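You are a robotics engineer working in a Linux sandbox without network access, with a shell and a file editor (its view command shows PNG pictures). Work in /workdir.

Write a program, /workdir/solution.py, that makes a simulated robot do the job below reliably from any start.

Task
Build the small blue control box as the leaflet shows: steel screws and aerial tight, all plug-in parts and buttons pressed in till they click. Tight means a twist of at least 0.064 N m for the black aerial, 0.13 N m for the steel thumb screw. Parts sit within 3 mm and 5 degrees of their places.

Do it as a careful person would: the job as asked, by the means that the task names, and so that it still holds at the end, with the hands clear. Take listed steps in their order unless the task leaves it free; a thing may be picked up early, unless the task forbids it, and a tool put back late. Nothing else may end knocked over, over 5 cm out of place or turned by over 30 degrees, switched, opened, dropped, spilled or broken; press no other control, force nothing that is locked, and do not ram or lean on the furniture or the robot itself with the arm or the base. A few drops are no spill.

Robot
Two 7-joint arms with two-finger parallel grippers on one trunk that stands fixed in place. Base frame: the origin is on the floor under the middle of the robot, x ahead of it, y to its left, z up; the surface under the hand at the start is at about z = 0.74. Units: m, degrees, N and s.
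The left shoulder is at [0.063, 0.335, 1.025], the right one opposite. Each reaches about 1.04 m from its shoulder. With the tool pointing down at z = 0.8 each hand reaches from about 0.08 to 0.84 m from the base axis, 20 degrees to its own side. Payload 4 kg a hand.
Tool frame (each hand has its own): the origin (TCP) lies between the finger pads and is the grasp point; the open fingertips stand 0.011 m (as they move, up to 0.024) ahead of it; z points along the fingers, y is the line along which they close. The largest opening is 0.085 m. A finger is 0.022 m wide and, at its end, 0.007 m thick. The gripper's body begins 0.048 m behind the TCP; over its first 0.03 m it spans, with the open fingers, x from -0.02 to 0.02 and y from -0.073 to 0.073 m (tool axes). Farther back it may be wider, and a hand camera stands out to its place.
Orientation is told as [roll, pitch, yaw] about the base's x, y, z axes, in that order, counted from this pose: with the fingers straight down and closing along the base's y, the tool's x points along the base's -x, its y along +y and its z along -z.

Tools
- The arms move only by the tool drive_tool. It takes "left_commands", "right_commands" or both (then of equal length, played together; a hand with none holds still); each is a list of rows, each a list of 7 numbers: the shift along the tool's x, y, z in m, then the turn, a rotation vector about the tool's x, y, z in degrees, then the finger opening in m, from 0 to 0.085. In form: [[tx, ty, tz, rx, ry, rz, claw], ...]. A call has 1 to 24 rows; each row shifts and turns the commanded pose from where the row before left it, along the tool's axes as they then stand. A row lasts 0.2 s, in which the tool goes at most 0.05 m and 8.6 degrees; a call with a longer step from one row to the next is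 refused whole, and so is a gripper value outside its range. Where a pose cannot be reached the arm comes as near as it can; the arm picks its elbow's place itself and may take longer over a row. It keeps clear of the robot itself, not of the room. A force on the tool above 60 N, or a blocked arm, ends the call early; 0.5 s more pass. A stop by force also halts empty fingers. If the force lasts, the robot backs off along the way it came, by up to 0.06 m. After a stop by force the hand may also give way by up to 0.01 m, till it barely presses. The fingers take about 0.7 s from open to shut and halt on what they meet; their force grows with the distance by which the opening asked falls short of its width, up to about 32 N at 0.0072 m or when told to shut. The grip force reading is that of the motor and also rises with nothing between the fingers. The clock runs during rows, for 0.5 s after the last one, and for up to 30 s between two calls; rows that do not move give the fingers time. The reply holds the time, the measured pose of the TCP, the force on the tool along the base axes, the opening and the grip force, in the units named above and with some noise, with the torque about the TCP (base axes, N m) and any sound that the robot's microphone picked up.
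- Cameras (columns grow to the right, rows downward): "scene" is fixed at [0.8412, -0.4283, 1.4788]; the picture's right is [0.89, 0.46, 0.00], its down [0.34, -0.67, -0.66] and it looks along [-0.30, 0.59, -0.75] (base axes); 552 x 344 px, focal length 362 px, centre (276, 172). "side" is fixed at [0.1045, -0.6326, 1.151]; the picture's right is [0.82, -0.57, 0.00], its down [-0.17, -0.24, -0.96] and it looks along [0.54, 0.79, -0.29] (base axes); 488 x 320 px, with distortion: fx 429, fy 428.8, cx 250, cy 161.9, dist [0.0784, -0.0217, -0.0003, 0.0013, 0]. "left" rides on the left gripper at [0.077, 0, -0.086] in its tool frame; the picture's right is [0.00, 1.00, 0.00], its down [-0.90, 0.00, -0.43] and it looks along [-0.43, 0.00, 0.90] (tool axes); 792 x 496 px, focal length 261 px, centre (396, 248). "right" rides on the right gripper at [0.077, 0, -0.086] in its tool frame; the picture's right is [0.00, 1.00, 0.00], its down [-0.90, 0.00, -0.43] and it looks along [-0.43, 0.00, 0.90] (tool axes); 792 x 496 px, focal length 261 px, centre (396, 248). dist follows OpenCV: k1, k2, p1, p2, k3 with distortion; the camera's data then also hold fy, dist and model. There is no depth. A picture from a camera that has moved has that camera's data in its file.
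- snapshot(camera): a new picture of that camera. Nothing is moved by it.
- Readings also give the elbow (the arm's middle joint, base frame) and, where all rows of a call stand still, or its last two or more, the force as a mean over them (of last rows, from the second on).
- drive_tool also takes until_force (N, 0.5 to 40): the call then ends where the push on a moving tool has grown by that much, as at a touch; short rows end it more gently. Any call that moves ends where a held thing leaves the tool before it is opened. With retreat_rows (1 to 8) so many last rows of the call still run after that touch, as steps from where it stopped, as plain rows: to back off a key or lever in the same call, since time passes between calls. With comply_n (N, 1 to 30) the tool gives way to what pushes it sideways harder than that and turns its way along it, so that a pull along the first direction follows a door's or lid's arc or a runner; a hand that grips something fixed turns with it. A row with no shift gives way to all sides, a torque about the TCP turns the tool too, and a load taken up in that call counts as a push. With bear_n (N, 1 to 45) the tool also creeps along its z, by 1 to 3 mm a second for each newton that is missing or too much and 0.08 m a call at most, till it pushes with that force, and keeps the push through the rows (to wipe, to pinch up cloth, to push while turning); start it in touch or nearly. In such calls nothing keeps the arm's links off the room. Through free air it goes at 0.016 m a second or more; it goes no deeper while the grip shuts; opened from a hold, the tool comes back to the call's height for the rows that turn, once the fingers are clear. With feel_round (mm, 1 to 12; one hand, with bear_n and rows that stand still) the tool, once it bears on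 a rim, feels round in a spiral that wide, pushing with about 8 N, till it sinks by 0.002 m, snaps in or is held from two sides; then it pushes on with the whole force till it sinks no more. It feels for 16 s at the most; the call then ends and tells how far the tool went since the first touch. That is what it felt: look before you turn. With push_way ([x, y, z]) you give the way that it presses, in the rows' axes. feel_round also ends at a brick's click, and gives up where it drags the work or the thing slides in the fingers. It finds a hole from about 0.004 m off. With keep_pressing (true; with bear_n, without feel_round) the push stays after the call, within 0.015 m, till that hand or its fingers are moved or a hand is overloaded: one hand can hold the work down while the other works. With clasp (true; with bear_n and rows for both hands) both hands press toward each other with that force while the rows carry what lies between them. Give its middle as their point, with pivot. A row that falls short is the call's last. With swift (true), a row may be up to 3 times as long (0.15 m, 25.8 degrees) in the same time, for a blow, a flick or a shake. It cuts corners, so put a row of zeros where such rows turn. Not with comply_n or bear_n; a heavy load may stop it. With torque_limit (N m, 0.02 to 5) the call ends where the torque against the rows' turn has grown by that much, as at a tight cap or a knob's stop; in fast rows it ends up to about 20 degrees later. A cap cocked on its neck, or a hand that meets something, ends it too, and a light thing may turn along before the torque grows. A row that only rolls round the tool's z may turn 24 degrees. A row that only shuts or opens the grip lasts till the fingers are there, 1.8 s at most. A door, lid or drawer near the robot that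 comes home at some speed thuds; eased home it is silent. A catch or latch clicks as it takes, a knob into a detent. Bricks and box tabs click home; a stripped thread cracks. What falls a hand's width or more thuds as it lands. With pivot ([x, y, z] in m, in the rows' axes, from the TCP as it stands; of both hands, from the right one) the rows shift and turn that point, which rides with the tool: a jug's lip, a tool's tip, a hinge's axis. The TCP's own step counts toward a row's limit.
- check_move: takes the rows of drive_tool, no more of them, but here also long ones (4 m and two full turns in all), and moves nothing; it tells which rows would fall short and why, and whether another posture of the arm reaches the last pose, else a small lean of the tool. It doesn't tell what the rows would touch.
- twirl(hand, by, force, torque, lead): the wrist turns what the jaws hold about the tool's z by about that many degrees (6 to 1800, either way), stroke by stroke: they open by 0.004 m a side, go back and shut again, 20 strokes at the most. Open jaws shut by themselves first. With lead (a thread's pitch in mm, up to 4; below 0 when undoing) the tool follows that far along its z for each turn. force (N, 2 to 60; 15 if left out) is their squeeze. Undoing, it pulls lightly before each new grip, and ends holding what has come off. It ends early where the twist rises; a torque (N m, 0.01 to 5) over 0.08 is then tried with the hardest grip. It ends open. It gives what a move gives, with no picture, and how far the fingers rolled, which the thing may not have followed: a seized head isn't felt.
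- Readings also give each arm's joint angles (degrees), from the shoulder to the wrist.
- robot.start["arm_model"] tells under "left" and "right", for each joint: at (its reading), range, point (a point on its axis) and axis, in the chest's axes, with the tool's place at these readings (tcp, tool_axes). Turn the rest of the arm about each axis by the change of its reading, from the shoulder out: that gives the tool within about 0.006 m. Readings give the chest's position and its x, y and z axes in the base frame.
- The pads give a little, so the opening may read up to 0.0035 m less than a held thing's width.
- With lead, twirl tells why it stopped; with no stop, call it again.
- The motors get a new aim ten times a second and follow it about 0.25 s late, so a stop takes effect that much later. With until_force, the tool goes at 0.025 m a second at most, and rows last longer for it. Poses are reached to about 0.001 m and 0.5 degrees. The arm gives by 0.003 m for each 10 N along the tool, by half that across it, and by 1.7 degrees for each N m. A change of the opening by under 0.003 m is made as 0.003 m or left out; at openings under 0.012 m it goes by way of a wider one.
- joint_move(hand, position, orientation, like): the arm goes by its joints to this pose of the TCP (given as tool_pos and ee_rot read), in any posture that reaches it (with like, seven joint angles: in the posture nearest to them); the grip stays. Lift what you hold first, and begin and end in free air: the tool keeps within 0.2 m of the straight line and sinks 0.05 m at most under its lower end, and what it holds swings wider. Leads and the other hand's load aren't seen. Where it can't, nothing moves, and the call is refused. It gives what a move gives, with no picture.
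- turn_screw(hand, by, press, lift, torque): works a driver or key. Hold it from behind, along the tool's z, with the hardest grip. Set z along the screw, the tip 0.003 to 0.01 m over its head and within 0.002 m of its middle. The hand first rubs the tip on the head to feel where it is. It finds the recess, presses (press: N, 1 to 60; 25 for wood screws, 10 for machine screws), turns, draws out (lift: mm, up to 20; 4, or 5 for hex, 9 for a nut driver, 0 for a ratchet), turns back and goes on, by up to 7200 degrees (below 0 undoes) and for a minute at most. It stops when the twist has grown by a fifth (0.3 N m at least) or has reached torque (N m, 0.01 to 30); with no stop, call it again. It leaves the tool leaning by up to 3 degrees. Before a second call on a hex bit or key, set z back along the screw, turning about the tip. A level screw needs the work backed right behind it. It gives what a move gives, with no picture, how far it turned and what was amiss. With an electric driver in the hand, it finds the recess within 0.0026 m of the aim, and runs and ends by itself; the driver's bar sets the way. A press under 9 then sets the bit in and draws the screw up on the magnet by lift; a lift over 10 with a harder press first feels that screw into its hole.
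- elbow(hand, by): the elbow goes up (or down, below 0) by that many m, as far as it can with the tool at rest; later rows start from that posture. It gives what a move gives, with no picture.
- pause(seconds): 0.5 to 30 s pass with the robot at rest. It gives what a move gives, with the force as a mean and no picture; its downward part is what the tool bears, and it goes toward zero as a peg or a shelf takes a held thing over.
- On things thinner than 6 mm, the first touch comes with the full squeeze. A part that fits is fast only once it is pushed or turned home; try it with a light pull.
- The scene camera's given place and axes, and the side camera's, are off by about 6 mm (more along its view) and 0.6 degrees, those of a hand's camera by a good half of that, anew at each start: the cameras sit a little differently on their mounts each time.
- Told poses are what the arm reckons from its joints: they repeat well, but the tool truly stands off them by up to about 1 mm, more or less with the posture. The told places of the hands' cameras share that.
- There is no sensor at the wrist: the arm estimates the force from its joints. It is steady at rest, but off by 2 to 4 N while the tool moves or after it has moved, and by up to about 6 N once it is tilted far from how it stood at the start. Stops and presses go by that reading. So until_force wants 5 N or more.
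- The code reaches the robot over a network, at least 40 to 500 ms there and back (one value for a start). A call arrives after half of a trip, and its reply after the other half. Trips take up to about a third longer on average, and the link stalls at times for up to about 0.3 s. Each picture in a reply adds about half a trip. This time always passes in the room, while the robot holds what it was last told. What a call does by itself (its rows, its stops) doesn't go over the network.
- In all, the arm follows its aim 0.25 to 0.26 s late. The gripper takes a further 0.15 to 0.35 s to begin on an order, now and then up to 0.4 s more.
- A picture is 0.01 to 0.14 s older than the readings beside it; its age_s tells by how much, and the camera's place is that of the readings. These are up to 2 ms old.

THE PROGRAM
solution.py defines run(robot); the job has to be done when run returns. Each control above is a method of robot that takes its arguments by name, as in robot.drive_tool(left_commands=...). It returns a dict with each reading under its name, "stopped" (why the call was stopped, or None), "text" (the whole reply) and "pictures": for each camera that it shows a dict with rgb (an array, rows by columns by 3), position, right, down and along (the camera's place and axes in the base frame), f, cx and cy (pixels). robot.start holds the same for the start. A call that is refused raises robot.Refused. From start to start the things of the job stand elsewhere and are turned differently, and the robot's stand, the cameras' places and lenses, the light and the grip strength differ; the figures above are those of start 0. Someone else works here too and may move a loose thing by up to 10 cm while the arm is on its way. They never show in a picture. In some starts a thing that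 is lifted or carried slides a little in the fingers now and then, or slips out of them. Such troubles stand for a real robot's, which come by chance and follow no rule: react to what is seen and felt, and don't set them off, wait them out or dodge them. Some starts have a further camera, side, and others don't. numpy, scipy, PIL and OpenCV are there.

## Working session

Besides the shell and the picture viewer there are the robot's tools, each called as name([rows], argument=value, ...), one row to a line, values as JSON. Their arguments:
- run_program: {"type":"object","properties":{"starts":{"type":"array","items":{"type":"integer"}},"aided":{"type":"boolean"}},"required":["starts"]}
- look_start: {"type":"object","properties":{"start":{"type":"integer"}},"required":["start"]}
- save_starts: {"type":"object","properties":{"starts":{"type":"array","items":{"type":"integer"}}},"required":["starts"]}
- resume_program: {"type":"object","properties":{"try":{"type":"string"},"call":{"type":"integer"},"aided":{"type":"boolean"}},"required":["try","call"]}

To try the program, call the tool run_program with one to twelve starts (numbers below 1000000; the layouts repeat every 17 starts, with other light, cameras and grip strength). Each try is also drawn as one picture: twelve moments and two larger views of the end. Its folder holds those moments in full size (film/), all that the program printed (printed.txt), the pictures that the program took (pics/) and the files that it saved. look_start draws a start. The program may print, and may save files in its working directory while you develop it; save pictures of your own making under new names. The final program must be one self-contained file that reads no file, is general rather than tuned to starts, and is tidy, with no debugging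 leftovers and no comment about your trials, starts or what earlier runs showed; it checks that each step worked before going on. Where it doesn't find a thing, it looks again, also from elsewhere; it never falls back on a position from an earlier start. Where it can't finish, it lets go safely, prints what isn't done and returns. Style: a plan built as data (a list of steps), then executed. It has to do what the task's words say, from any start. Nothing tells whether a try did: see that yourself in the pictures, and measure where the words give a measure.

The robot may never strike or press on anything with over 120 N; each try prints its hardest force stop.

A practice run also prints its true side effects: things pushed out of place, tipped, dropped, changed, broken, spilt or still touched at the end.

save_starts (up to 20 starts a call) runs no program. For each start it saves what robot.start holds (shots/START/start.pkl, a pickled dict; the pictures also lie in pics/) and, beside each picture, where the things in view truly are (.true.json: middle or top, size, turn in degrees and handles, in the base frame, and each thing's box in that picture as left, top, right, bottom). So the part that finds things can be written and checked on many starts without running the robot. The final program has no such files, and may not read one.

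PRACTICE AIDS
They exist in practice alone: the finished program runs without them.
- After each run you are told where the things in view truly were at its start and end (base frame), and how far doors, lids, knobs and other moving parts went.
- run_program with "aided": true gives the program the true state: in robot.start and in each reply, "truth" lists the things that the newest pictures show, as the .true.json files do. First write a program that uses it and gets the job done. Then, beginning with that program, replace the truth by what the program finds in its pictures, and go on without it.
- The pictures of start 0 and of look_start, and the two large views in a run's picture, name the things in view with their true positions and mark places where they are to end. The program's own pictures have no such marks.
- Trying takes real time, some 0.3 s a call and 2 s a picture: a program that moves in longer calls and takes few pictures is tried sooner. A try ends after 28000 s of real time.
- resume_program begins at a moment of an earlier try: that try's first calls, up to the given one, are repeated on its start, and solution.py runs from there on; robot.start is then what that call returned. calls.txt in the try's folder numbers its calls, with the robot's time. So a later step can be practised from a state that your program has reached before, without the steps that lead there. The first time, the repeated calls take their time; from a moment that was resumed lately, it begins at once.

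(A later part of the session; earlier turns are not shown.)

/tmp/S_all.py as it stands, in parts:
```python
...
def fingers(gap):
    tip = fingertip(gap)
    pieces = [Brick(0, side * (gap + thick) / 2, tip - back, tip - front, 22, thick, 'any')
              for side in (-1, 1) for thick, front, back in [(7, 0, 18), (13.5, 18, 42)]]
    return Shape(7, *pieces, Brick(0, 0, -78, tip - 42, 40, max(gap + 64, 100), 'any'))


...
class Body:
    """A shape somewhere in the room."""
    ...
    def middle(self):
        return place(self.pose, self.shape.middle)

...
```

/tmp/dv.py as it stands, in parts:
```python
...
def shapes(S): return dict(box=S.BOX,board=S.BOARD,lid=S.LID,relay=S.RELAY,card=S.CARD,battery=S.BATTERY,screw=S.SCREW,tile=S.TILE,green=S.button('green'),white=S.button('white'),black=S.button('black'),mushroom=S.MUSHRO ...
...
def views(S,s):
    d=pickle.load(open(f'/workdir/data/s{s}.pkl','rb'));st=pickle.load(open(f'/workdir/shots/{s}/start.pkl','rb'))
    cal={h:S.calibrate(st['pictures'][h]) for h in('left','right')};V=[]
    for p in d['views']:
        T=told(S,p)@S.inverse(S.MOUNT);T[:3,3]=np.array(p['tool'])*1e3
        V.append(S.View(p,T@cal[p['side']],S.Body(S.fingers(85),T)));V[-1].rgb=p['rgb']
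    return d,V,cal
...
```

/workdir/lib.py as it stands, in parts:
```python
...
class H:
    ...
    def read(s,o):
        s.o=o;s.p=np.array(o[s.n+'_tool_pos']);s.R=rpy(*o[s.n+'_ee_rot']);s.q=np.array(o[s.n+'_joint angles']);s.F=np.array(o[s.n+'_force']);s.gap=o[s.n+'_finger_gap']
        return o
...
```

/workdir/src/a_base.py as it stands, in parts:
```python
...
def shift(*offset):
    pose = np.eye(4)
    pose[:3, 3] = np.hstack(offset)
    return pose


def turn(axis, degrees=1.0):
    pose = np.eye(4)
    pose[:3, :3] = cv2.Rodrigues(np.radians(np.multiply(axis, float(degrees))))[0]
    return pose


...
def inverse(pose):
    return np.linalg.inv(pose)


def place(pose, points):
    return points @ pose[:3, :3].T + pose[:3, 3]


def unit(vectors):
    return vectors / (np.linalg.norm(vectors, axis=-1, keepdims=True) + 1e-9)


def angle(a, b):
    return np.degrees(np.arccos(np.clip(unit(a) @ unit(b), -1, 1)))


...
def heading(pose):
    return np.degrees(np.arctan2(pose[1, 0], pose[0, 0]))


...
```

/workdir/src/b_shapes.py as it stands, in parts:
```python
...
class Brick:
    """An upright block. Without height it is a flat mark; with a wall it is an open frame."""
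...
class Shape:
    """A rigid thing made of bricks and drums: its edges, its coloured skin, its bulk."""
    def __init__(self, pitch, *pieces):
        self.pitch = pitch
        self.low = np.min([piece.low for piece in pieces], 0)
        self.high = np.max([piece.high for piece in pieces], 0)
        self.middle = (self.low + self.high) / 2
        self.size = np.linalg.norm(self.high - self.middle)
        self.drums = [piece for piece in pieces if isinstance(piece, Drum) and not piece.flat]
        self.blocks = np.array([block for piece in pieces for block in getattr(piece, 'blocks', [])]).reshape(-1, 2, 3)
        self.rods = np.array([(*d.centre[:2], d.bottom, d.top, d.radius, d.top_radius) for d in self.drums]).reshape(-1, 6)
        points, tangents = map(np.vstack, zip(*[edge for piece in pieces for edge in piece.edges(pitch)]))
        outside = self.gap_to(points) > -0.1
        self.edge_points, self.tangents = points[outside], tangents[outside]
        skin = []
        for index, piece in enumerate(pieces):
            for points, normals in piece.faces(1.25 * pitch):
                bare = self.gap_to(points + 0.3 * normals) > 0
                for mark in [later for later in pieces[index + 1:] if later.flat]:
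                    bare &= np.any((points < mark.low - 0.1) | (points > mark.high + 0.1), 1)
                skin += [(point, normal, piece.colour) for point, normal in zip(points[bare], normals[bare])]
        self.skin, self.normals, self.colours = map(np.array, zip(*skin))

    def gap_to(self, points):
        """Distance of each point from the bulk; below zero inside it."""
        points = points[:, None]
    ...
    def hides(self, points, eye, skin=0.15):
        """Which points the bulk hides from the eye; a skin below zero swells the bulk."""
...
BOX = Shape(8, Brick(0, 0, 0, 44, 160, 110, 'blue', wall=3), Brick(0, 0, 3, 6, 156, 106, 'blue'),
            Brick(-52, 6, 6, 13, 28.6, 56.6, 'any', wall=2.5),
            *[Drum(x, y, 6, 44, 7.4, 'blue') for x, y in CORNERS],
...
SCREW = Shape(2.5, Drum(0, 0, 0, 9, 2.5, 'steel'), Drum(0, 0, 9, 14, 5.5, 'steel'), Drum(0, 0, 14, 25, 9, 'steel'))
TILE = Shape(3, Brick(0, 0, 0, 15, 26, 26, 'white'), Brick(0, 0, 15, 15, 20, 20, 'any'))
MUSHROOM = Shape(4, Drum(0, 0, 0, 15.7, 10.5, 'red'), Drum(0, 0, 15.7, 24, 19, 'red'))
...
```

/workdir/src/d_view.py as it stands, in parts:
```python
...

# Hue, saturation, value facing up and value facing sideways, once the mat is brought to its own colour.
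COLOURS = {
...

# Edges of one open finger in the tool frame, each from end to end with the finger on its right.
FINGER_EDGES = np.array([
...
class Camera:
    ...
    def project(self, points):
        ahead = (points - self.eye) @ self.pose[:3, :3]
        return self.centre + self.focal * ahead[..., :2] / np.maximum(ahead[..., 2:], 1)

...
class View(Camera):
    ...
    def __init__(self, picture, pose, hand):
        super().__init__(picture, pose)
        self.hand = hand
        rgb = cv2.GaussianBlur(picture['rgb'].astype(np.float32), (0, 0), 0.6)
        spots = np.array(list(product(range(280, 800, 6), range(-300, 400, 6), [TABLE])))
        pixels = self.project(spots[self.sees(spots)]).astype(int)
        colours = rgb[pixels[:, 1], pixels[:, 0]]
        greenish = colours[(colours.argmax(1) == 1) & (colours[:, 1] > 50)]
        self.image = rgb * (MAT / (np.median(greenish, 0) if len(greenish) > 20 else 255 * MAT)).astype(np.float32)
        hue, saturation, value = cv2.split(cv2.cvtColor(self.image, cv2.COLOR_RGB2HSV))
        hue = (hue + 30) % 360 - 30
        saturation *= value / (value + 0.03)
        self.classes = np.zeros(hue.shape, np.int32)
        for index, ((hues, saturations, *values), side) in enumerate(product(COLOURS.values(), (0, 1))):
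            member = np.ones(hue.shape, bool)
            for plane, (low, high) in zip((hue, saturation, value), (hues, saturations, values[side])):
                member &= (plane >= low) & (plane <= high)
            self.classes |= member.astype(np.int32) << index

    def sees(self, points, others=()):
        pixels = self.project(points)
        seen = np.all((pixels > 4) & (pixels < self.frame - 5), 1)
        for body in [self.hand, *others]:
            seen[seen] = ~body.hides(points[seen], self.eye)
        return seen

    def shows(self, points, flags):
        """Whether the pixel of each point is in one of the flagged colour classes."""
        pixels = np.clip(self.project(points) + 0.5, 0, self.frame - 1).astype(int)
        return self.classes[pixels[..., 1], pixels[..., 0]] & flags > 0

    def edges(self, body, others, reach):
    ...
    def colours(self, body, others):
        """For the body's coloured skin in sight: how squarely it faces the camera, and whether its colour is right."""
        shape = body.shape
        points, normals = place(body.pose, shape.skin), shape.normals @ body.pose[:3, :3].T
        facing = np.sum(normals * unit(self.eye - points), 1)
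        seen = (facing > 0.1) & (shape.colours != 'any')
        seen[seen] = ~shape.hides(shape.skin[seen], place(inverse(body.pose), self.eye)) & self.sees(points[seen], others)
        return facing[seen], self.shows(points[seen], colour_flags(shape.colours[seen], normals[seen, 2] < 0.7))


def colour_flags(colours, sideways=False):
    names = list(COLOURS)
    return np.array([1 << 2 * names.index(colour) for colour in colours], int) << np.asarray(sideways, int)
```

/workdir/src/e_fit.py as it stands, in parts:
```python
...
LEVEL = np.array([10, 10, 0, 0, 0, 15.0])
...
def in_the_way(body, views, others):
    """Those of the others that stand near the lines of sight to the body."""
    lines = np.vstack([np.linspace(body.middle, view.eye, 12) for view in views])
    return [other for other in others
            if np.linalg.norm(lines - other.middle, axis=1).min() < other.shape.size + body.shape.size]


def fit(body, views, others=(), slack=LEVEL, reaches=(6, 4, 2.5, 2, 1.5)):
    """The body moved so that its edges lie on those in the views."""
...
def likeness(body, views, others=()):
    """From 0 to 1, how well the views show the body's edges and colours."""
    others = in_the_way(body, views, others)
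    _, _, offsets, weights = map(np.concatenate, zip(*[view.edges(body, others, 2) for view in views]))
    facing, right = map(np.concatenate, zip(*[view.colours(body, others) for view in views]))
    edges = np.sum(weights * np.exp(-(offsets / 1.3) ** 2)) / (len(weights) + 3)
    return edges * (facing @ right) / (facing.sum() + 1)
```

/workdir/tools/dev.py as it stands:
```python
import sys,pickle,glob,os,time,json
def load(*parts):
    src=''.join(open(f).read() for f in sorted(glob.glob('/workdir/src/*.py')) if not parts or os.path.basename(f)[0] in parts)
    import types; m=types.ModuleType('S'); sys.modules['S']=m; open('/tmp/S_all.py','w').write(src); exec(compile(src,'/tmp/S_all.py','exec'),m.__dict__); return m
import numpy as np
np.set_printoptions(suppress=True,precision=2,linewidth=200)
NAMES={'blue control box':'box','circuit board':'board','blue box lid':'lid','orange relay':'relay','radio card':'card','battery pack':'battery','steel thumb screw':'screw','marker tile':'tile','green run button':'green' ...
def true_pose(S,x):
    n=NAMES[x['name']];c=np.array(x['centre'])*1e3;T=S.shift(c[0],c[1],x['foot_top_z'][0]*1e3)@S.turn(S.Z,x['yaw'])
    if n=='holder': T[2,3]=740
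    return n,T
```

View /workdir/view/a.png

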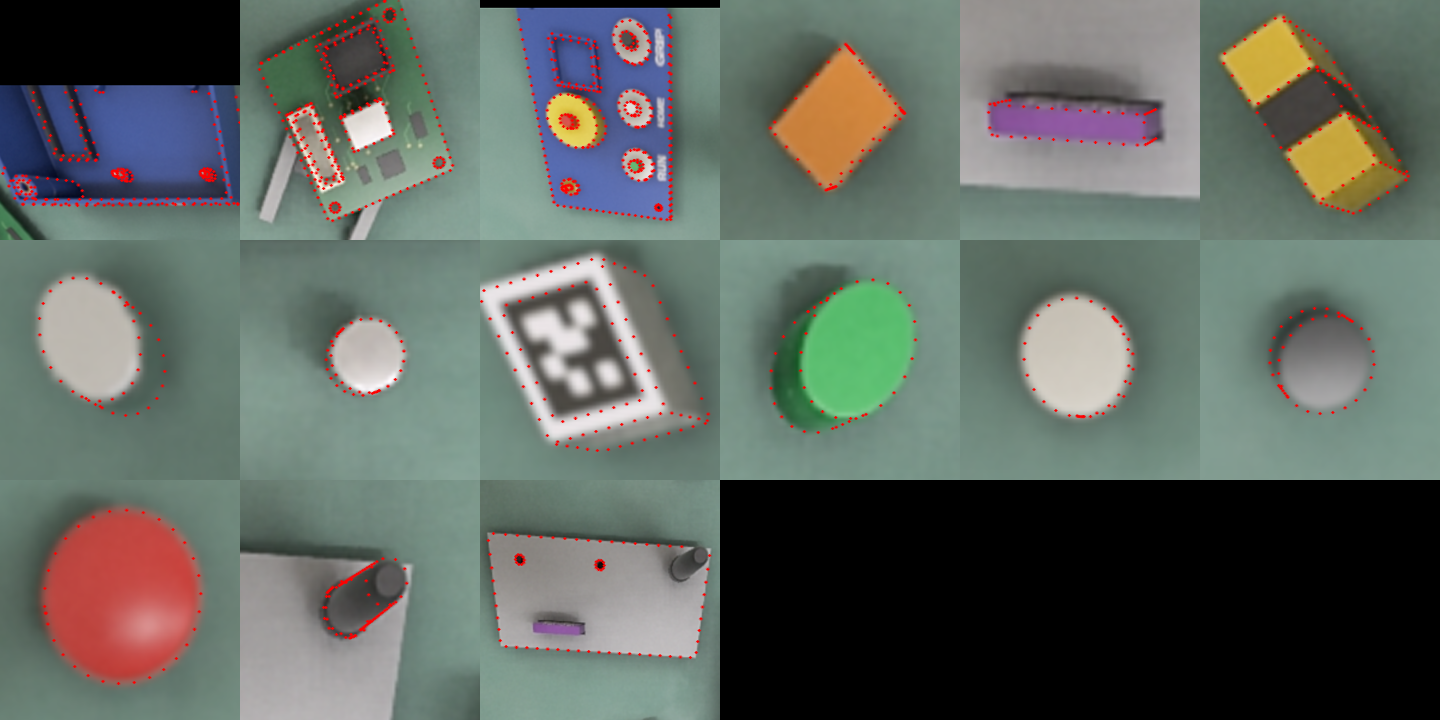

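```bash
cd /workdir && python3 - <<'E'
s=open('src/d_view.py').read()
a=s.index('# Hue, saturation');b=s.index('# Edges of one open')
s=s[:a]+'''# Once the mat is brought to its own colour: hue; saturation and value facing up; the same facing sideways.
COLOURS = {
    'mat': [(143, 175), (0.13, 0.36), (0.2, 0.85), (0.13, 0.36), (0.2, 0.85)],
    'blue': [(205, 250), (0.22, 1), (0.05, 9), (0.25, 1), (0.05, 9)],
    'yellow': [(41, 72), (0.3, 1), (0.4, 9), (0.3, 1), (0.15, 9)],
    'orange': [(17, 40), (0.3, 1), (0.4, 9), (0.3, 1), (0.15, 9)],
    'red': [(-25, 16), (0.3, 1), (0.3, 9), (0.3, 1), (0.1, 9)],
    'purple': [(255, 320), (0.18, 1), (0.2, 9), (0.1, 1), (0.05, 9)],
    'green': [(95, 143), (0.17, 1), (0.15, 9), (0.2, 1), (0.1, 9)],
    'white': [(-30, 330), (0, 0.17), (0.68, 9), (0, 0.22), (0.25, 9)],
    'steel': [(-30, 330), (0, 0.13), (0.48, 9), (0, 0.36), (0.12, 9)],
    'grey': [(-30, 330), (0, 0.11), (0.33, 0.85), (0, 0.14), (0.15, 0.7)],
    'black': [(-30, 330), (0, 0.15), (0, 0.58), (0, 0.45), (0, 0.33)],
}

'''+s[b:]
s=s.replace('''        for index, ((hues, saturations, *values), side) in enumerate(product(COLOURS.values(), (0, 1))):
            member = np.ones(hue.shape, bool)
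            for plane, (low, high) in zip((hue, saturation, value), (hues, saturations, values[side])):
''','''        for index, (ranges, side) in enumerate(product(COLOURS.values(), ([0, 1, 2], [0, 3, 4]))):
            member = np.ones(hue.shape, bool)
            for plane, (low, high) in zip((hue, saturation, value), np.take(ranges, side, 0)):
''')
s=s.replace('''        return facing[seen], self.shows(points[seen], colour_flags(shape.colours[seen], normals[seen, 2] < 0.7))


def colour_flags(colours, sideways=False):
    names = list(COLOURS)
    return np.array([1 << 2 * names.index(colour) for colour in colours], int) << np.asarray(sideways, int)
''','''        return facing[seen], self.shows(points[seen], colour_flags(shape.colours[seen]) << (normals[seen, 2] < 0.7))


def colour_flags(colours):
    """The flag of each colour facing up; the next higher flag stands for it facing sideways."""
    return (np.asarray(colours)[..., None] == list(COLOURS)) @ 4 ** np.arange(len(COLOURS))
''')
open('src/d_view.py','w').write(s)
s=open('src/b_shapes.py').read()
s=s.replace('''TILE = Shape(3, Brick(0, 0, 0, 15, 26, 26, 'white'), Brick(0, 0, 15, 15, 20, 20, 'any'))''','''TILE = Shape(3, Brick(0, 0, 0, 15, 26, 26, 'white'), Brick(0, 0, 15, 15, 20, 20, 'any'),
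             *[Brick(column * 10 / 3 - 5, 5 - row * 10 / 3, 15, 15, 2.9, 2.9, 'white' if cell == '1' else 'black')
               for row, cells in enumerate(MARKER) for column, cell in enumerate(cells)])''')
s=s.replace("Brick(-52, 6, 6, 13, 28.6, 56.6, 'any', wall=2.5)","Brick(-52, 6, 6, 13, 28.6, 56.6, 'black', wall=2.5)")
s=s.replace('''        self.skin, self.normals, self.colours = map(np.array, zip(*skin))
''','''        self.skin, self.normals, self.colours = map(np.array, zip(*skin))
        self.colour = pieces[0].colour
        self.round = not len(self.blocks)
''')
open('src/b_shapes.py','w').write(s)
s=open('src/e_fit.py').read()
s+='''

CELL = 4
GRID = np.stack(np.meshgrid(np.arange(200, 1000, CELL), np.arange(-480, 640, CELL), [TABLE], indexing='ij'), -1)[:, :, 0]


def best_views(body, views, others):
    """The three nearest views that show most of the body."""
    points = body.points[::7]
    others = in_the_way(body, views, others)
    merits = [view.sees(points, others).mean() ** 3 / np.linalg.norm(view.eye - body.middle) for view in views]
    return [views[k] for k in np.argsort(merits)[::-1][:3] if merits[k] > 0.1 * max(merits)]


def likely_spots(body, views, taken):
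    """Where on the grid a patch of the body's colour and size stands out at the height of its top."""
    points = GRID + (body.points[:, 2].max() - TABLE) * Z
    hits, looks = np.zeros((2, *GRID.shape[:2]))
    for view in views:
        seen = view.open_to(points)
        hits += seen & view.shows(points, colour_flags(body.shape.colour))
        looks += seen
    share = ~taken * hits / (looks + 0.3)
    width = np.sqrt(np.prod(np.ptp(body.points[:, :2], axis=0))) / CELL
    contrast = ndimage.gaussian_filter(share, width / 4) - ndimage.gaussian_filter(share, width)
    peaks = (contrast == ndimage.maximum_filter(contrast, int(width) + 2)) & (contrast > max(0.03, 0.3 * contrast.max()))
    return GRID[peaks][np.argsort(-contrast[peaks])[:6]]


def align(body, views):
    """The body shifted and turned on the table so that its colours fall best on those in the views."""
    shape = body.shape
    picks = np.flatnonzero(shape.colours != 'any')
    picks = picks[::1 + len(picks) // 250]
    upright = shape.round and body.pose[2, 2] > 0.99
    for pitch, yaws in [(shape.size / 6, range(0, 360, 15)), (shape.size / 20, range(-12, 13, 4))]:
        offsets = pitch * np.array(list(product(range(-3, 4), range(-3, 4), [0])))
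        poses = [shift(body.middle) @ turn(Z, yaw) @ shift(-body.middle) @ body.pose for yaw in ([0] if upright else yaws)]
        scores = np.zeros((len(poses), len(offsets)))
        for (index, pose), view in product(enumerate(poses), views):
            points, normals = place(pose, shape.skin[picks]), shape.normals[picks] @ pose[:3, :3].T
            facing = np.sum(normals * unit(view.eye - points), 1)
            front = facing > 0
            flags = colour_flags(shape.colours[picks[front]]) << (normals[front, 2] < 0.7)
            scores[index] += (view.shows(points[front] + offsets[:, None], flags) - 0.5) @ facing[front]
        index, offset = np.unravel_index(scores.argmax(), scores.shape)
        body = Body(shape, shift(offsets[offset]) @ poses[index])
    return body


def best_of(bodies, views, others, slack=LEVEL, reaches=(6, 4, 2.5, 2, 1.5)):
    """The likeness and the fitted body of whichever first guess comes out best."""
    fits = [fit(body, views, others, slack, reaches) for body in bodies]
    return max([(likeness(body, views, others), body) for body in fits], key=lambda pair: pair[0])


def quarter_turns(body):
    spin = shift(body.shape.middle)
    return [Body(body.shape, body.pose @ spin @ turn(Z, yaw) @ inverse(spin))
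            for yaw in ([0] if body.shape.round else range(0, 360, 90))]


def search(shape, stances, views, others, taken):
    """The likeness and body of the best match anywhere in the views, lying in one of the stances."""
    best, chosen = (0.0, None), []
    for stance, slack in stances:
        body = Body(shape, shift(0, 0, TABLE) @ stance)
        for spot in likely_spots(body, views, taken):
            guess = Body(shape, shift(*(spot - body.middle)[:2], 0) @ body.pose)
            near = best_views(guess, views, others)
            if near:
                match = best_of([align(guess, near)], near, others, slack, (9, 6, 4, 2.5, 2))
                if match[0] > best[0] and all(other.gap_to(match[1].middle[None]) > 0 for other in others):
                    best, chosen = match, [near, others, slack]
    return best_of(quarter_turns(best[1]), *chosen) if chosen else best
'''
open('src/e_fit.py','w').write(s)
s=open('src/d_view.py').read()
s=s.replace('''    def sees(self, points, others=()):
        pixels = self.project(points)
        seen = np.all((pixels > 4) & (pixels < self.frame - 5), 1)
        for body in [self.hand, *others]:
            seen[seen] = ~body.hides(points[seen], self.eye)
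        return seen

    def shows(self, points, flags):
        """Whether the pixel of each point is in one of the flagged colour classes."""
        pixels = np.clip(self.project(points) + 0.5, 0, self.frame - 1).astype(int)
        return self.classes[pixels[..., 1], pixels[..., 0]] & flags > 0
''','''    def look_up(self, plane, points):
        pixels = np.clip(self.project(points) + 0.5, 0, self.frame - 1).astype(int)
        return plane[pixels[..., 1], pixels[..., 0]]

    def open_to(self, points):
        """Whether far points fall in the picture and beside the fingers."""
        return self.look_up(self.clear, points) > 0

    def sees(self, points, others=()):
        pixels = self.project(points)
        seen = np.all((pixels > 4) & (pixels < self.frame - 5), 1)
        for body in [self.hand, *others]:
            seen[seen] = ~body.hides(points[seen], self.eye)
        return seen

    def shows(self, points, flags):
        """Whether the pixel of each point is in one of the flagged colour classes."""
        return self.look_up(self.classes, points) & flags > 0
''')
s=s.replace('''        rgb = cv2.GaussianBlur(picture['rgb'].astype(np.float32), (0, 0), 0.6)
        spots = np.array(list(product(range(280, 800, 6), range(-300, 400, 6), [TABLE])))
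        pixels = self.project(spots[self.sees(spots)]).astype(int)
        colours = rgb[pixels[:, 1], pixels[:, 0]]
''','''        self.clear = np.pad(np.ones(self.frame[::-1] - 6, np.uint8), 3)
        for block in hand.shape.blocks:
            corners = place(hand.pose, np.array(list(product(*(block + [[-1], [1]]).T))))
            cv2.fillConvexPoly(self.clear, cv2.convexHull(self.project(corners).astype(np.int32)), 0)
        rgb = cv2.GaussianBlur(picture['rgb'].astype(np.float32), (0, 0), 0.6)
        spots = np.array(list(product(range(280, 800, 8), range(-300, 400, 8), [TABLE])))
        colours = self.look_up(rgb, spots[self.open_to(spots)])
''')
open('src/d_view.py','w').write(s)
E
cat > /tmp/t.py <<'E'
import sys; sys.path.insert(0,'/workdir/tools')
from dv import *
S=load('a','b','c','d','e'); SH=shapes(S)
up=lambda z,sl=S.LEVEL:(S.shift(0,0,z),sl)
ST=dict(board=[up(0),up(12),up(6,S.LOOSE)],card=[up(6)],aerial=[up(14)])
order='box lid holder board rest battery relay mushroom card aerial tile green white black screw screw'.split()
for s in map(int,sys.argv[1:]):
    t0=time.time();d,V,cal=views(S,s)
    B=[true_pose(S,x)+(x,) for x in d['truth'] if x['name'] in NAMES]
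    found=[];taken=np.zeros(S.GRID.shape[:2],bool);txt=[];foot={}
    for n in order+['screw','white','black','tile','green','card','aerial']:
        tk=np.zeros_like(taken)
        for m,f in foot.items():
            if not (m[0]=='holder' and n in('card','aerial')): tk|=f
        sc,b=S.search(SH[n],ST.get(n,[up(0)]),V,found,tk)
        if len(found)>=len(order): txt.append(f'x{n}:{sc:.2f}');continue
        if b is None: txt.append(n+' NONE');found.append(found[0]);continue
        found.append(b);g=S.GRID.reshape(-1,3);loc=S.place(S.inverse(b.pose),g)[:,:2];foot[n,len(found)]=np.all((loc>b.shape.low[:2]-2)&(loc<b.shape.high[:2]+2),1).reshape(taken.shape)
        e,T,x=min([(np.linalg.norm(b.middle[:2]-np.array(x['centre'][:2])*1e3),T,x) for m,T,x in B if m==n],key=lambda a:a[0])
        per={'box':360,'lid':360,'board':360,'tile':360,'holder':180,'rest':180,'battery':180,'relay':180,'card':180}.get(n)
        dy=0 if not per else (S.heading(b.pose)-x['yaw']+per/2)%per-per/2
        txt.append(f'{n[:4]} {sc:.2f}'+(f' !!{e:.0f},{dy:.0f}' if e>2.5 or abs(dy)>3 else '')+(f" tilt {S.angle(b.pose[:3,2],S.Z):.1f}/{x['tilt']} z{b.points[:,2].min()-740:.1f}" if n=='board' else ''))
    print(s,' '.join(txt),f'{time.time()-t0:.0f}s',flush=True)
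E
(python3 /tmp/t.py 13 18 19 20 21 > /tmp/o1 2>&1 &  python3 /tmp/t.py 22 23 24 25 > /tmp/o2 2>&1; wait); cat /tmp/o1 /tmp/o2
```

```text
13 box 0.69 lid 0.69 hold 0.76 boar 0.64 tilt 9.3/9 z1.5 rest 0.69 batt 0.73 rela 0.71 mush 0.70 card 0.69 aeri 0.31 !!622,0 tile 0.32 !!438,-40 gree 0.65 whit 0.83 blac 0.69 scre 0.70 scre 0.65 xscrew:0.35 xwhite:0.32 xblack:0.37 xtile:0.27 xgreen:0.30 xcard:0.11 xaerial:0.13 8s
18 box 0.63 lid 0.64 hold 0.66 boar 0.51 tilt 0.0/0 z12.0 rest 0.18 !!763,-38 batt 0.84 rela 0.69 mush 0.70 card 0.68 aeri 0.26 !!612,0 tile 0.26 !!577,-44 gree 0.62 whit 0.65 blac 0.77 scre 0.51 scre 0.51 xscrew:0.50 xwhite:0.31 xblack:0.33 xtile:0.23 xgreen:0.11 xcard:0.00 xaerial:0.07 9s
19 box 0.70 lid 0.69 hold 0.80 boar 0.58 tilt 0.3/0 z1.2 rest 0.18 !!297,19 batt 0.68 rela 0.69 mush 0.82 card 0.77 aeri 0.19 !!541,0 tile 0.28 !!293,113 gree 0.71 whit 0.73 blac 0.50 scre 0.75 scre 0.39 !!684,0 xscrew:0.38 xwhite:0.30 xblack:0.31 xtile:0.34 xgreen:0.18 xcard:0.01 xaerial:0.17 8s
20 box 0.68 lid 0.74 hold 0.54 boar 0.64 tilt 0.4/0 z1.0 rest 0.68 batt 0.68 rela 0.71 mush 0.73 card 0.62 aeri 0.69 tile 0.26 !!493,-165 gree 0.71 whit 0.73 blac 0.67 scre 0.68 scre 0.61 xscrew:0.32 xwhite:0.31 xblack:0.34 xtile:0.25 xgreen:0.17 xcard:0.01 xaerial:0.28 8s
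21 box 0.75 lid 0.73 hold 0.76 boar 0.66 tilt 0.5/0 z0.5 rest 0.77 batt 0.81 rela 0.62 mush 0.71 card 0.78 aeri 0.12 !!575,0 tile 0.21 !!451,-129 gree 0.75 whit 0.90 blac 0.79 scre 0.78 scre 0.76 xscrew:0.40 xwhite:0.33 xblack:0.34 xtile:0.21 xgreen:0.14 xcard:0.01 xaerial:0.12 7s
22 box 0.77 lid 0.75 hold 0.74 boar 0.66 tilt 0.2/0 z0.3 rest 0.25 !!768,-77 batt 0.78 rela 0.67 mush 0.82 card 0.73 aeri 0.07 !!535,0 tile 0.29 !!242,-53 gree 0.79 whit 0.85 blac 0.85 scre 0.80 scre 0.74 xscrew:0.31 xwhite:0.32 xblack:0.41 xtile:0.26 xgreen:0.27 xcard:0.06 xaerial:0.06 8s
23 box 0.63 lid 0.74 hold 0.72 boar 0.70 tilt 0.4/0 z-0.2 rest 0.63 batt 0.68 rela 0.77 mush 0.73 card 0.63 aeri 0.26 !!265,0 tile 0.30 !!780,141 gree 0.78 whit 0.81 blac 0.55 scre 0.79 scre 0.62 xscrew:0.35 xwhite:0.33 xblack:0.37 xtile:0.26 xgreen:0.31 xcard:0.01 xaerial:0.18 10s
24 box 0.69 lid 0.72 hold 0.71 boar 0.74 tilt 0.0/0 z1.0 rest 0.80 batt 0.84 rela 0.84 mush 0.75 card 0.71 aeri 0.23 !!628,0 tile 0.28 !!589,71 gree 0.77 whit 0.79 blac 0.81 scre 0.76 scre 0.66 xscrew:0.34 xwhite:0.32 xblack:0.43 xtile:0.25 xgreen:0.10 xcard:0.00 xaerial:0.17 7s
25 box 0.67 lid 0.71 hold 0.76 boar 0.71 tilt 15.6/16 z1.6 rest 0.72 batt 0.77 rela 0.72 mush 0.85 card 0.76 aeri 0.35 !!635,0 tile 0.28 !!374,88 gree 0.72 whit 0.69 blac 0.69 scre 0.71 scre 0.67 xscrew:0.40 xwhite:0.31 xblack:0.41 xtile:0.25 xgreen:0.12 xcard:0.06 xaerial:0.07 8s
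```

```bash
cd /workdir && cat > /tmp/t.py <<'E'
import sys; sys.path.insert(0,'/workdir/tools')
from dv import *
from scipy import ndimage
S=load('a','b','c','d','e'); SH=shapes(S)
ims=[]
for s in (13,18,19,20,21,22,23,24,25):
    d,V,cal=views(S,s)
    fl=S.colour_flags('mat')
    hits=sum(v.open_to(S.GRID)&v.shows(S.GRID,fl) for v in V); y=sum(v.open_to(S.GRID)&v.shows(S.GRID,S.colour_flags('yellow')) for v in V);looks=sum(v.open_to(S.GRID) for v in V)
    im=np.dstack([(looks>0)*80,np.where(hits>0,100+hits*30,0).clip(0,255),(y>0)*255]).astype(np.uint8)[::-1,::-1]
    ims.append(cv2.resize(im,None,fx=1.8,fy=1.8,interpolation=cv2.INTER_NEAREST))
cv2.imwrite('view/a.png',np.vstack([np.hstack(ims[i:i+3]) for i in (0,3,6)]))
E
python3 /tmp/t.py
```

```text
(no output)
```

View /workdir/view/a.png

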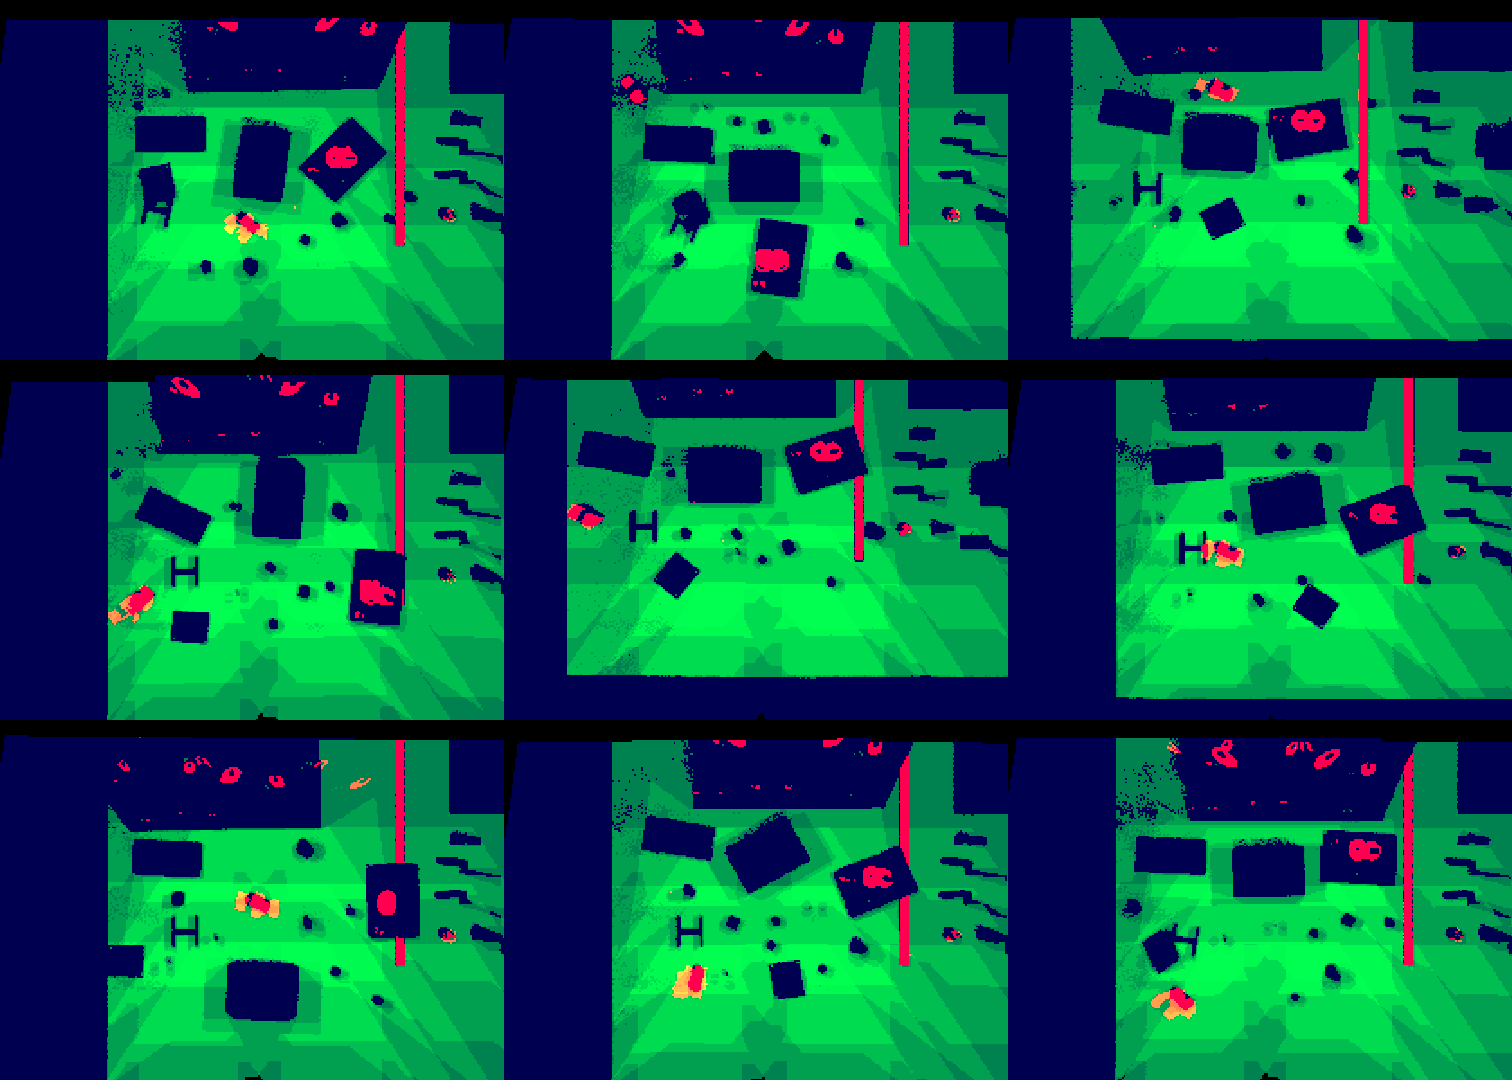

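```bash
cd /workdir && cat lib.py phys.py; ls runs/017_start2 runs/012_start0; head -c 1500 runs/017_start2/printed.txt; echo; head -30 runs/017_start2/calls.txt | cut -c1-120; grep -h -o "feel[^\"]\{0,200\}" runs/*/printed.txt | head -5
```

```text
import numpy as np, os, sys, pickle, json
from scipy.spatial.transform import Rotation as Rot
R0=np.diag([-1.,1,-1])
def rpy(r,p,y): return Rot.from_euler('xyz',[r,p,y],degrees=True).as_matrix()@R0
def to_rpy(R): return Rot.from_matrix(R@R0).as_euler('xyz',degrees=True)
class H:
    def __init__(s,robot,n):
        s.r=robot;s.n=n;s.g=robot.start[n+'_finger_gap'] if robot.start[n+'_finger_force']<5 else 0.0; s.g=min(s.g,0.085); s.read(robot.start); s.k=0
    def read(s,o):
        s.o=o;s.p=np.array(o[s.n+'_tool_pos']);s.R=rpy(*o[s.n+'_ee_rot']);s.q=np.array(o[s.n+'_joint angles']);s.F=np.array(o[s.n+'_force']);s.gap=o[s.n+'_finger_gap']
        return o
    def brief(s,tag=''):
        o=s.o
        extra=[l for l in o['text'].split('\n') if not any(l.startswith(k) for k in ('t:','left_','right_','chest'))]
        extra=[l.replace("; the commanded pose now lies on the row's line, as far along as the tool got",'').replace('the force on the tool changed by as much as was asked','F') for l in extra if 'joints allow' not in l and 'so far' not in l]
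        print(tag,'t',o['t'],s.p,to_rpy(s.R).round(1),'F',s.F,'T',o[s.n+'_ft_torque'],'gap',s.gap,o[s.n+'_finger_force'],'q7',s.q[6],extra)
    def rows(s,rows,**k):
        rows=[[float(v) for v in r] for r in rows]
        while rows:
            o=s.read(s.r.drive_tool(**{s.n+'_commands':rows[:24]},**k));rows=rows[24:]
            if o['stopped']: break
        return o
    def go(s,p,R=None,step=0.04,turn=0,hold=0,**k):
        p=np.array(p,float); R=s.R if R is None else R
        Rs=s.R
        # turn: extra spin about tool z (deg) made on the way
        Rz=lambda a:Rot.from_rotvec([0,0,a],degrees=True).as_matrix()
        rv=Rot.from_matrix(Rs.T@R@Rz(-turn)).as_rotvec(degrees=True)
        n=int(max(1,np.ceil(np.linalg.norm(p-s.p)/step),np.ceil((np.linalg.norm(rv)+abs(turn))/8)))
        rows=[];Rc=Rs
        for i in range(n):
            Rn=Rs@Rot.from_rotvec(rv*(i+1)/n,degrees=True).as_matrix()@Rz(turn*(i+1)/n)
            rows.append([*(Rc.T@(p-s.p)/n),*Rot.from_matrix(Rc.T@Rn).as_rotvec(degrees=True),s.g]);Rc=Rn
        rows+=[[0,0,0,0,0,0,s.g]]*hold
        return s.rows(rows,**k)
    def goy(s,p,yaw,tilt=0,roll=0,**k):
        """yaw about vertical, tilt about own closing axis; chooses the turn the wrist allows"""
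        R=rpy(roll,tilt,yaw)
        y0=np.degrees(np.arctan2(-s.R[0,1],s.R[1,1]))
        sh=np.array([0.06,0.33 if s.n=='left' else -0.33])
        az=lambda q:np.degrees(np.arctan2(q[1]-sh[1],q[0]-sh[0]))
        daz=az(p)-az(s.p)
        sg=-1 if s.n=='left' else 1
        d=(yaw-y0+180)%360-180
        d=min((d-360,d,d+360),key=lambda d:abs(s.q[6]+sg*(d-daz)))
        return s.go(p,R,turn=-d,**k)
    def grip(s,g,n=1):
        s.g=g; return s.rows([[0,0,0,0,0,0,g]]*n)
    def snap(s,tag,cam=None):
        cam=cam or s.n
        o=s.r.snapshot(camera=cam)
        pic=o['pictures'][cam]
        d=dict(pic); d['tag']=tag; d['cam']=cam
        for oo in (s.o,o):
            for k in oo:
                if k not in('pictures','text'): d[k]=oo[k]
        os.makedirs('snaps',exist_ok=True)
        pickle.dump(d,open(f'snaps/{tag}.pkl','wb'))
        return d

class Kin:
    def __init__(s,start,n):
        m=start['arm_model'][n]; c=np.array(start['chest position'])
        s.at=np.array(m['at']);s.pt=np.array(m['point'])+c;s.ax=np.array(m['axis']);s.ax/=np.linalg.norm(s.ax,axis=1)[:,None]
        s.tcp=np.array(m['tcp'])+c;s.R=np.array(m['tool_axes']).T;s.rng=np.array(m['range'])
    def fk(s,q):
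        Rs=Rot.from_rotvec(s.ax*(q-s.at)[:,None],degrees=True).as_matrix();R=np.eye(3);t=np.zeros(3);P=[];A=[]
        for i in range(7):
            P.append(R@s.pt[i]+t);A.append(R@s.ax[i]);t=t+R@(s.pt[i]-Rs[i]@s.pt[i]);R=R@Rs[i]
        return R@s.tcp+t,R@s.R,np.array(P),np.array(A)
    def ik(s,p,R,q3=0):
        w=p-R[:,2]*0.3095-s.pt[1];az=np.degrees(np.arctan2(w[1],w[0]))
        q=np.array([az*s.ax[0,2],45,q3,70,0,65,0.]);_,Rq,_,A=s.fk(q)
        q[6]=np.degrees(np.arctan2(np.cross(Rq[:,0],R[:,0])@A[6],Rq[:,0]@R[:,0]));fr=[0,1,3,4,5,6]
        for _ in range(40):
            pq,Rq,P,A=s.fk(q);e=np.r_[p-pq,Rot.from_matrix(R@Rq.T).as_rotvec()]
            if abs(e).max()<1e-4: q[6]=(q[6]+180)%360-180; return q
            J=np.r_[np.cross(A,pq-P).T,A.T][:,fr];d=np.degrees(np.linalg.solve(J.T@J+1e-5*np.eye(6),J.T@e));q[fr]+=d*min(1,20/abs(d).max());q[3]=max(q[3],2)
def jm(h,p,R,q3=0):
    if not hasattr(h,'kin'): h.kin=Kin(h.r.start if 'arm_model' in h.r.start else pickle.load(open('/workdir/shots/0/start.pkl','rb')),h.n)
    p=np.array(p,float);q=h.kin.ik(p,R,q3)
    if q is None: print('no ik',p); return
    o=h.read(h.r.joint_move(hand=h.n,position=p.tolist(),orientation=to_rpy(R).tolist(),like=q.tolist()))
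    h.plan=q
    return o
np.set_printoptions(suppress=True,precision=4,linewidth=200)
import sys; sys.path.insert(0,'/workdir')
from lib import *
def tip(g): return (10.4+np.sqrt(57.15**2-(g/2-5.5)**2)-43.44)
def Rz(a): return Rot.from_euler('z',a,degrees=True).as_matrix()
def truth(robot,name,cam='scene'):
    t=robot.snapshot(camera=cam)['truth']; t=t['things'] if isinstance(t,dict) else t
    return [x for x in t if name in x['name']]
BOX=np.array([.5995,.0592,.74]);BY=-88.3
def pick(h,c,yaw,w,tz,extra=8):
    # c: xy, tz: tip height over table (mm)
    p=np.array([c[0],c[1],.74+(tz+tip(w))/1e3]);R=rpy(0,0,yaw)
    h.g=(w+extra)/1e3; jm(h,[*p[:2],0.87],R); h.go(p+[0,0,.03],R,hold=2); h.go(p,R,step=.01,hold=1,until_force=8);h.brief('at'); h.grip(0,1); h.brief('grip'); h.go([*p[:2],0.87],R,hold=1); h.brief('lift')
def put(h,xy,yaw,w,tz,depth,tag,force=20,open_=8):
    p=BOX+Rz(BY)@np.array([xy[0],xy[1],tz+tip(w)])/1e3;R=rpy(0,0,yaw)
    jm(h,[*p[:2],0.87],R); h.go(p+[0,0,depth/1e3+.004],R,hold=2);h.go(p+[0,0,depth/1e3+.003],R,hold=2); h.brief('above'); h.snap(tag); print('seat z',p[2])
    h.go(p-[0,0,.003],R,step=.001,until_force=6); h.brief('touch')
    for f in force: h.rows([[0,0,0,0,0,0,h.g]]*5,bear_n=f); h.brief(f'bear{f}')
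    if open_: h.grip((w+open_)/1e3,1);h.brief('open'); h.go([*p[:2],0.87],R)
    return p
runs/012_start0:
calls.txt
film
film.png
pics
printed.txt
solution.py

runs/017_start2:
calls.txt
film
film.png
pics
printed.txt
solution.py
circuit board t 24.4 gaps 0.0199 0.0199 0.0199 0.0199 30.2 slid [ 0. -1. -0.] yaw 0.0 tilt 0 [] 
orange relay t 47.5 gaps 0.022 0.022 0.022 0.022 30.0 slid [-1.  1. -0.] yaw 0.0 tilt 0 [] 
green run button t 66.6 gaps 0.0217 0.0217 0.0217 0.0217 29.5 slid [ 0. -0. -1.] yaw 0.0 tilt 1 [] 
red stop mushroom t 85.8 gaps 0.0374 0.0374 0.0374 0.0374 29.7 slid [ 0.  0. -0.] yaw 0.0 tilt 0 [] 

1 3.2 s joint_move
2 14.1 s joint_move
3 15.8 s drive_tool
4 15.9 s snapshot
5 16.9 s drive_tool
6 19.3 s drive_tool
7 20.5 s drive_tool
8 21.9 s drive_tool
9 23.1 s joint_move
10 24.4 s joint_move
11 24.5 s snapshot
12 25.5 s drive_tool
13 27.2 s drive_tool
14 28.4 s drive_tool
15 29.7 s drive_tool
16 29.8 s snapshot
17 36.6 s joint_move
18 37.8 s drive_tool
19 37.8 s snapshot
20 38.9 s drive_tool
21 41.2 s drive_tool
22 42.6 s drive_tool
23 44.0 s drive_tool
24 45.8 s joint_move
25 47.5 s joint_move
26 47.6 s snapshot
27 48.6 s drive_tool
28 50.2 s drive_tool
29 51.2 s drive_tool
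30 52.4 s drive_tool
```

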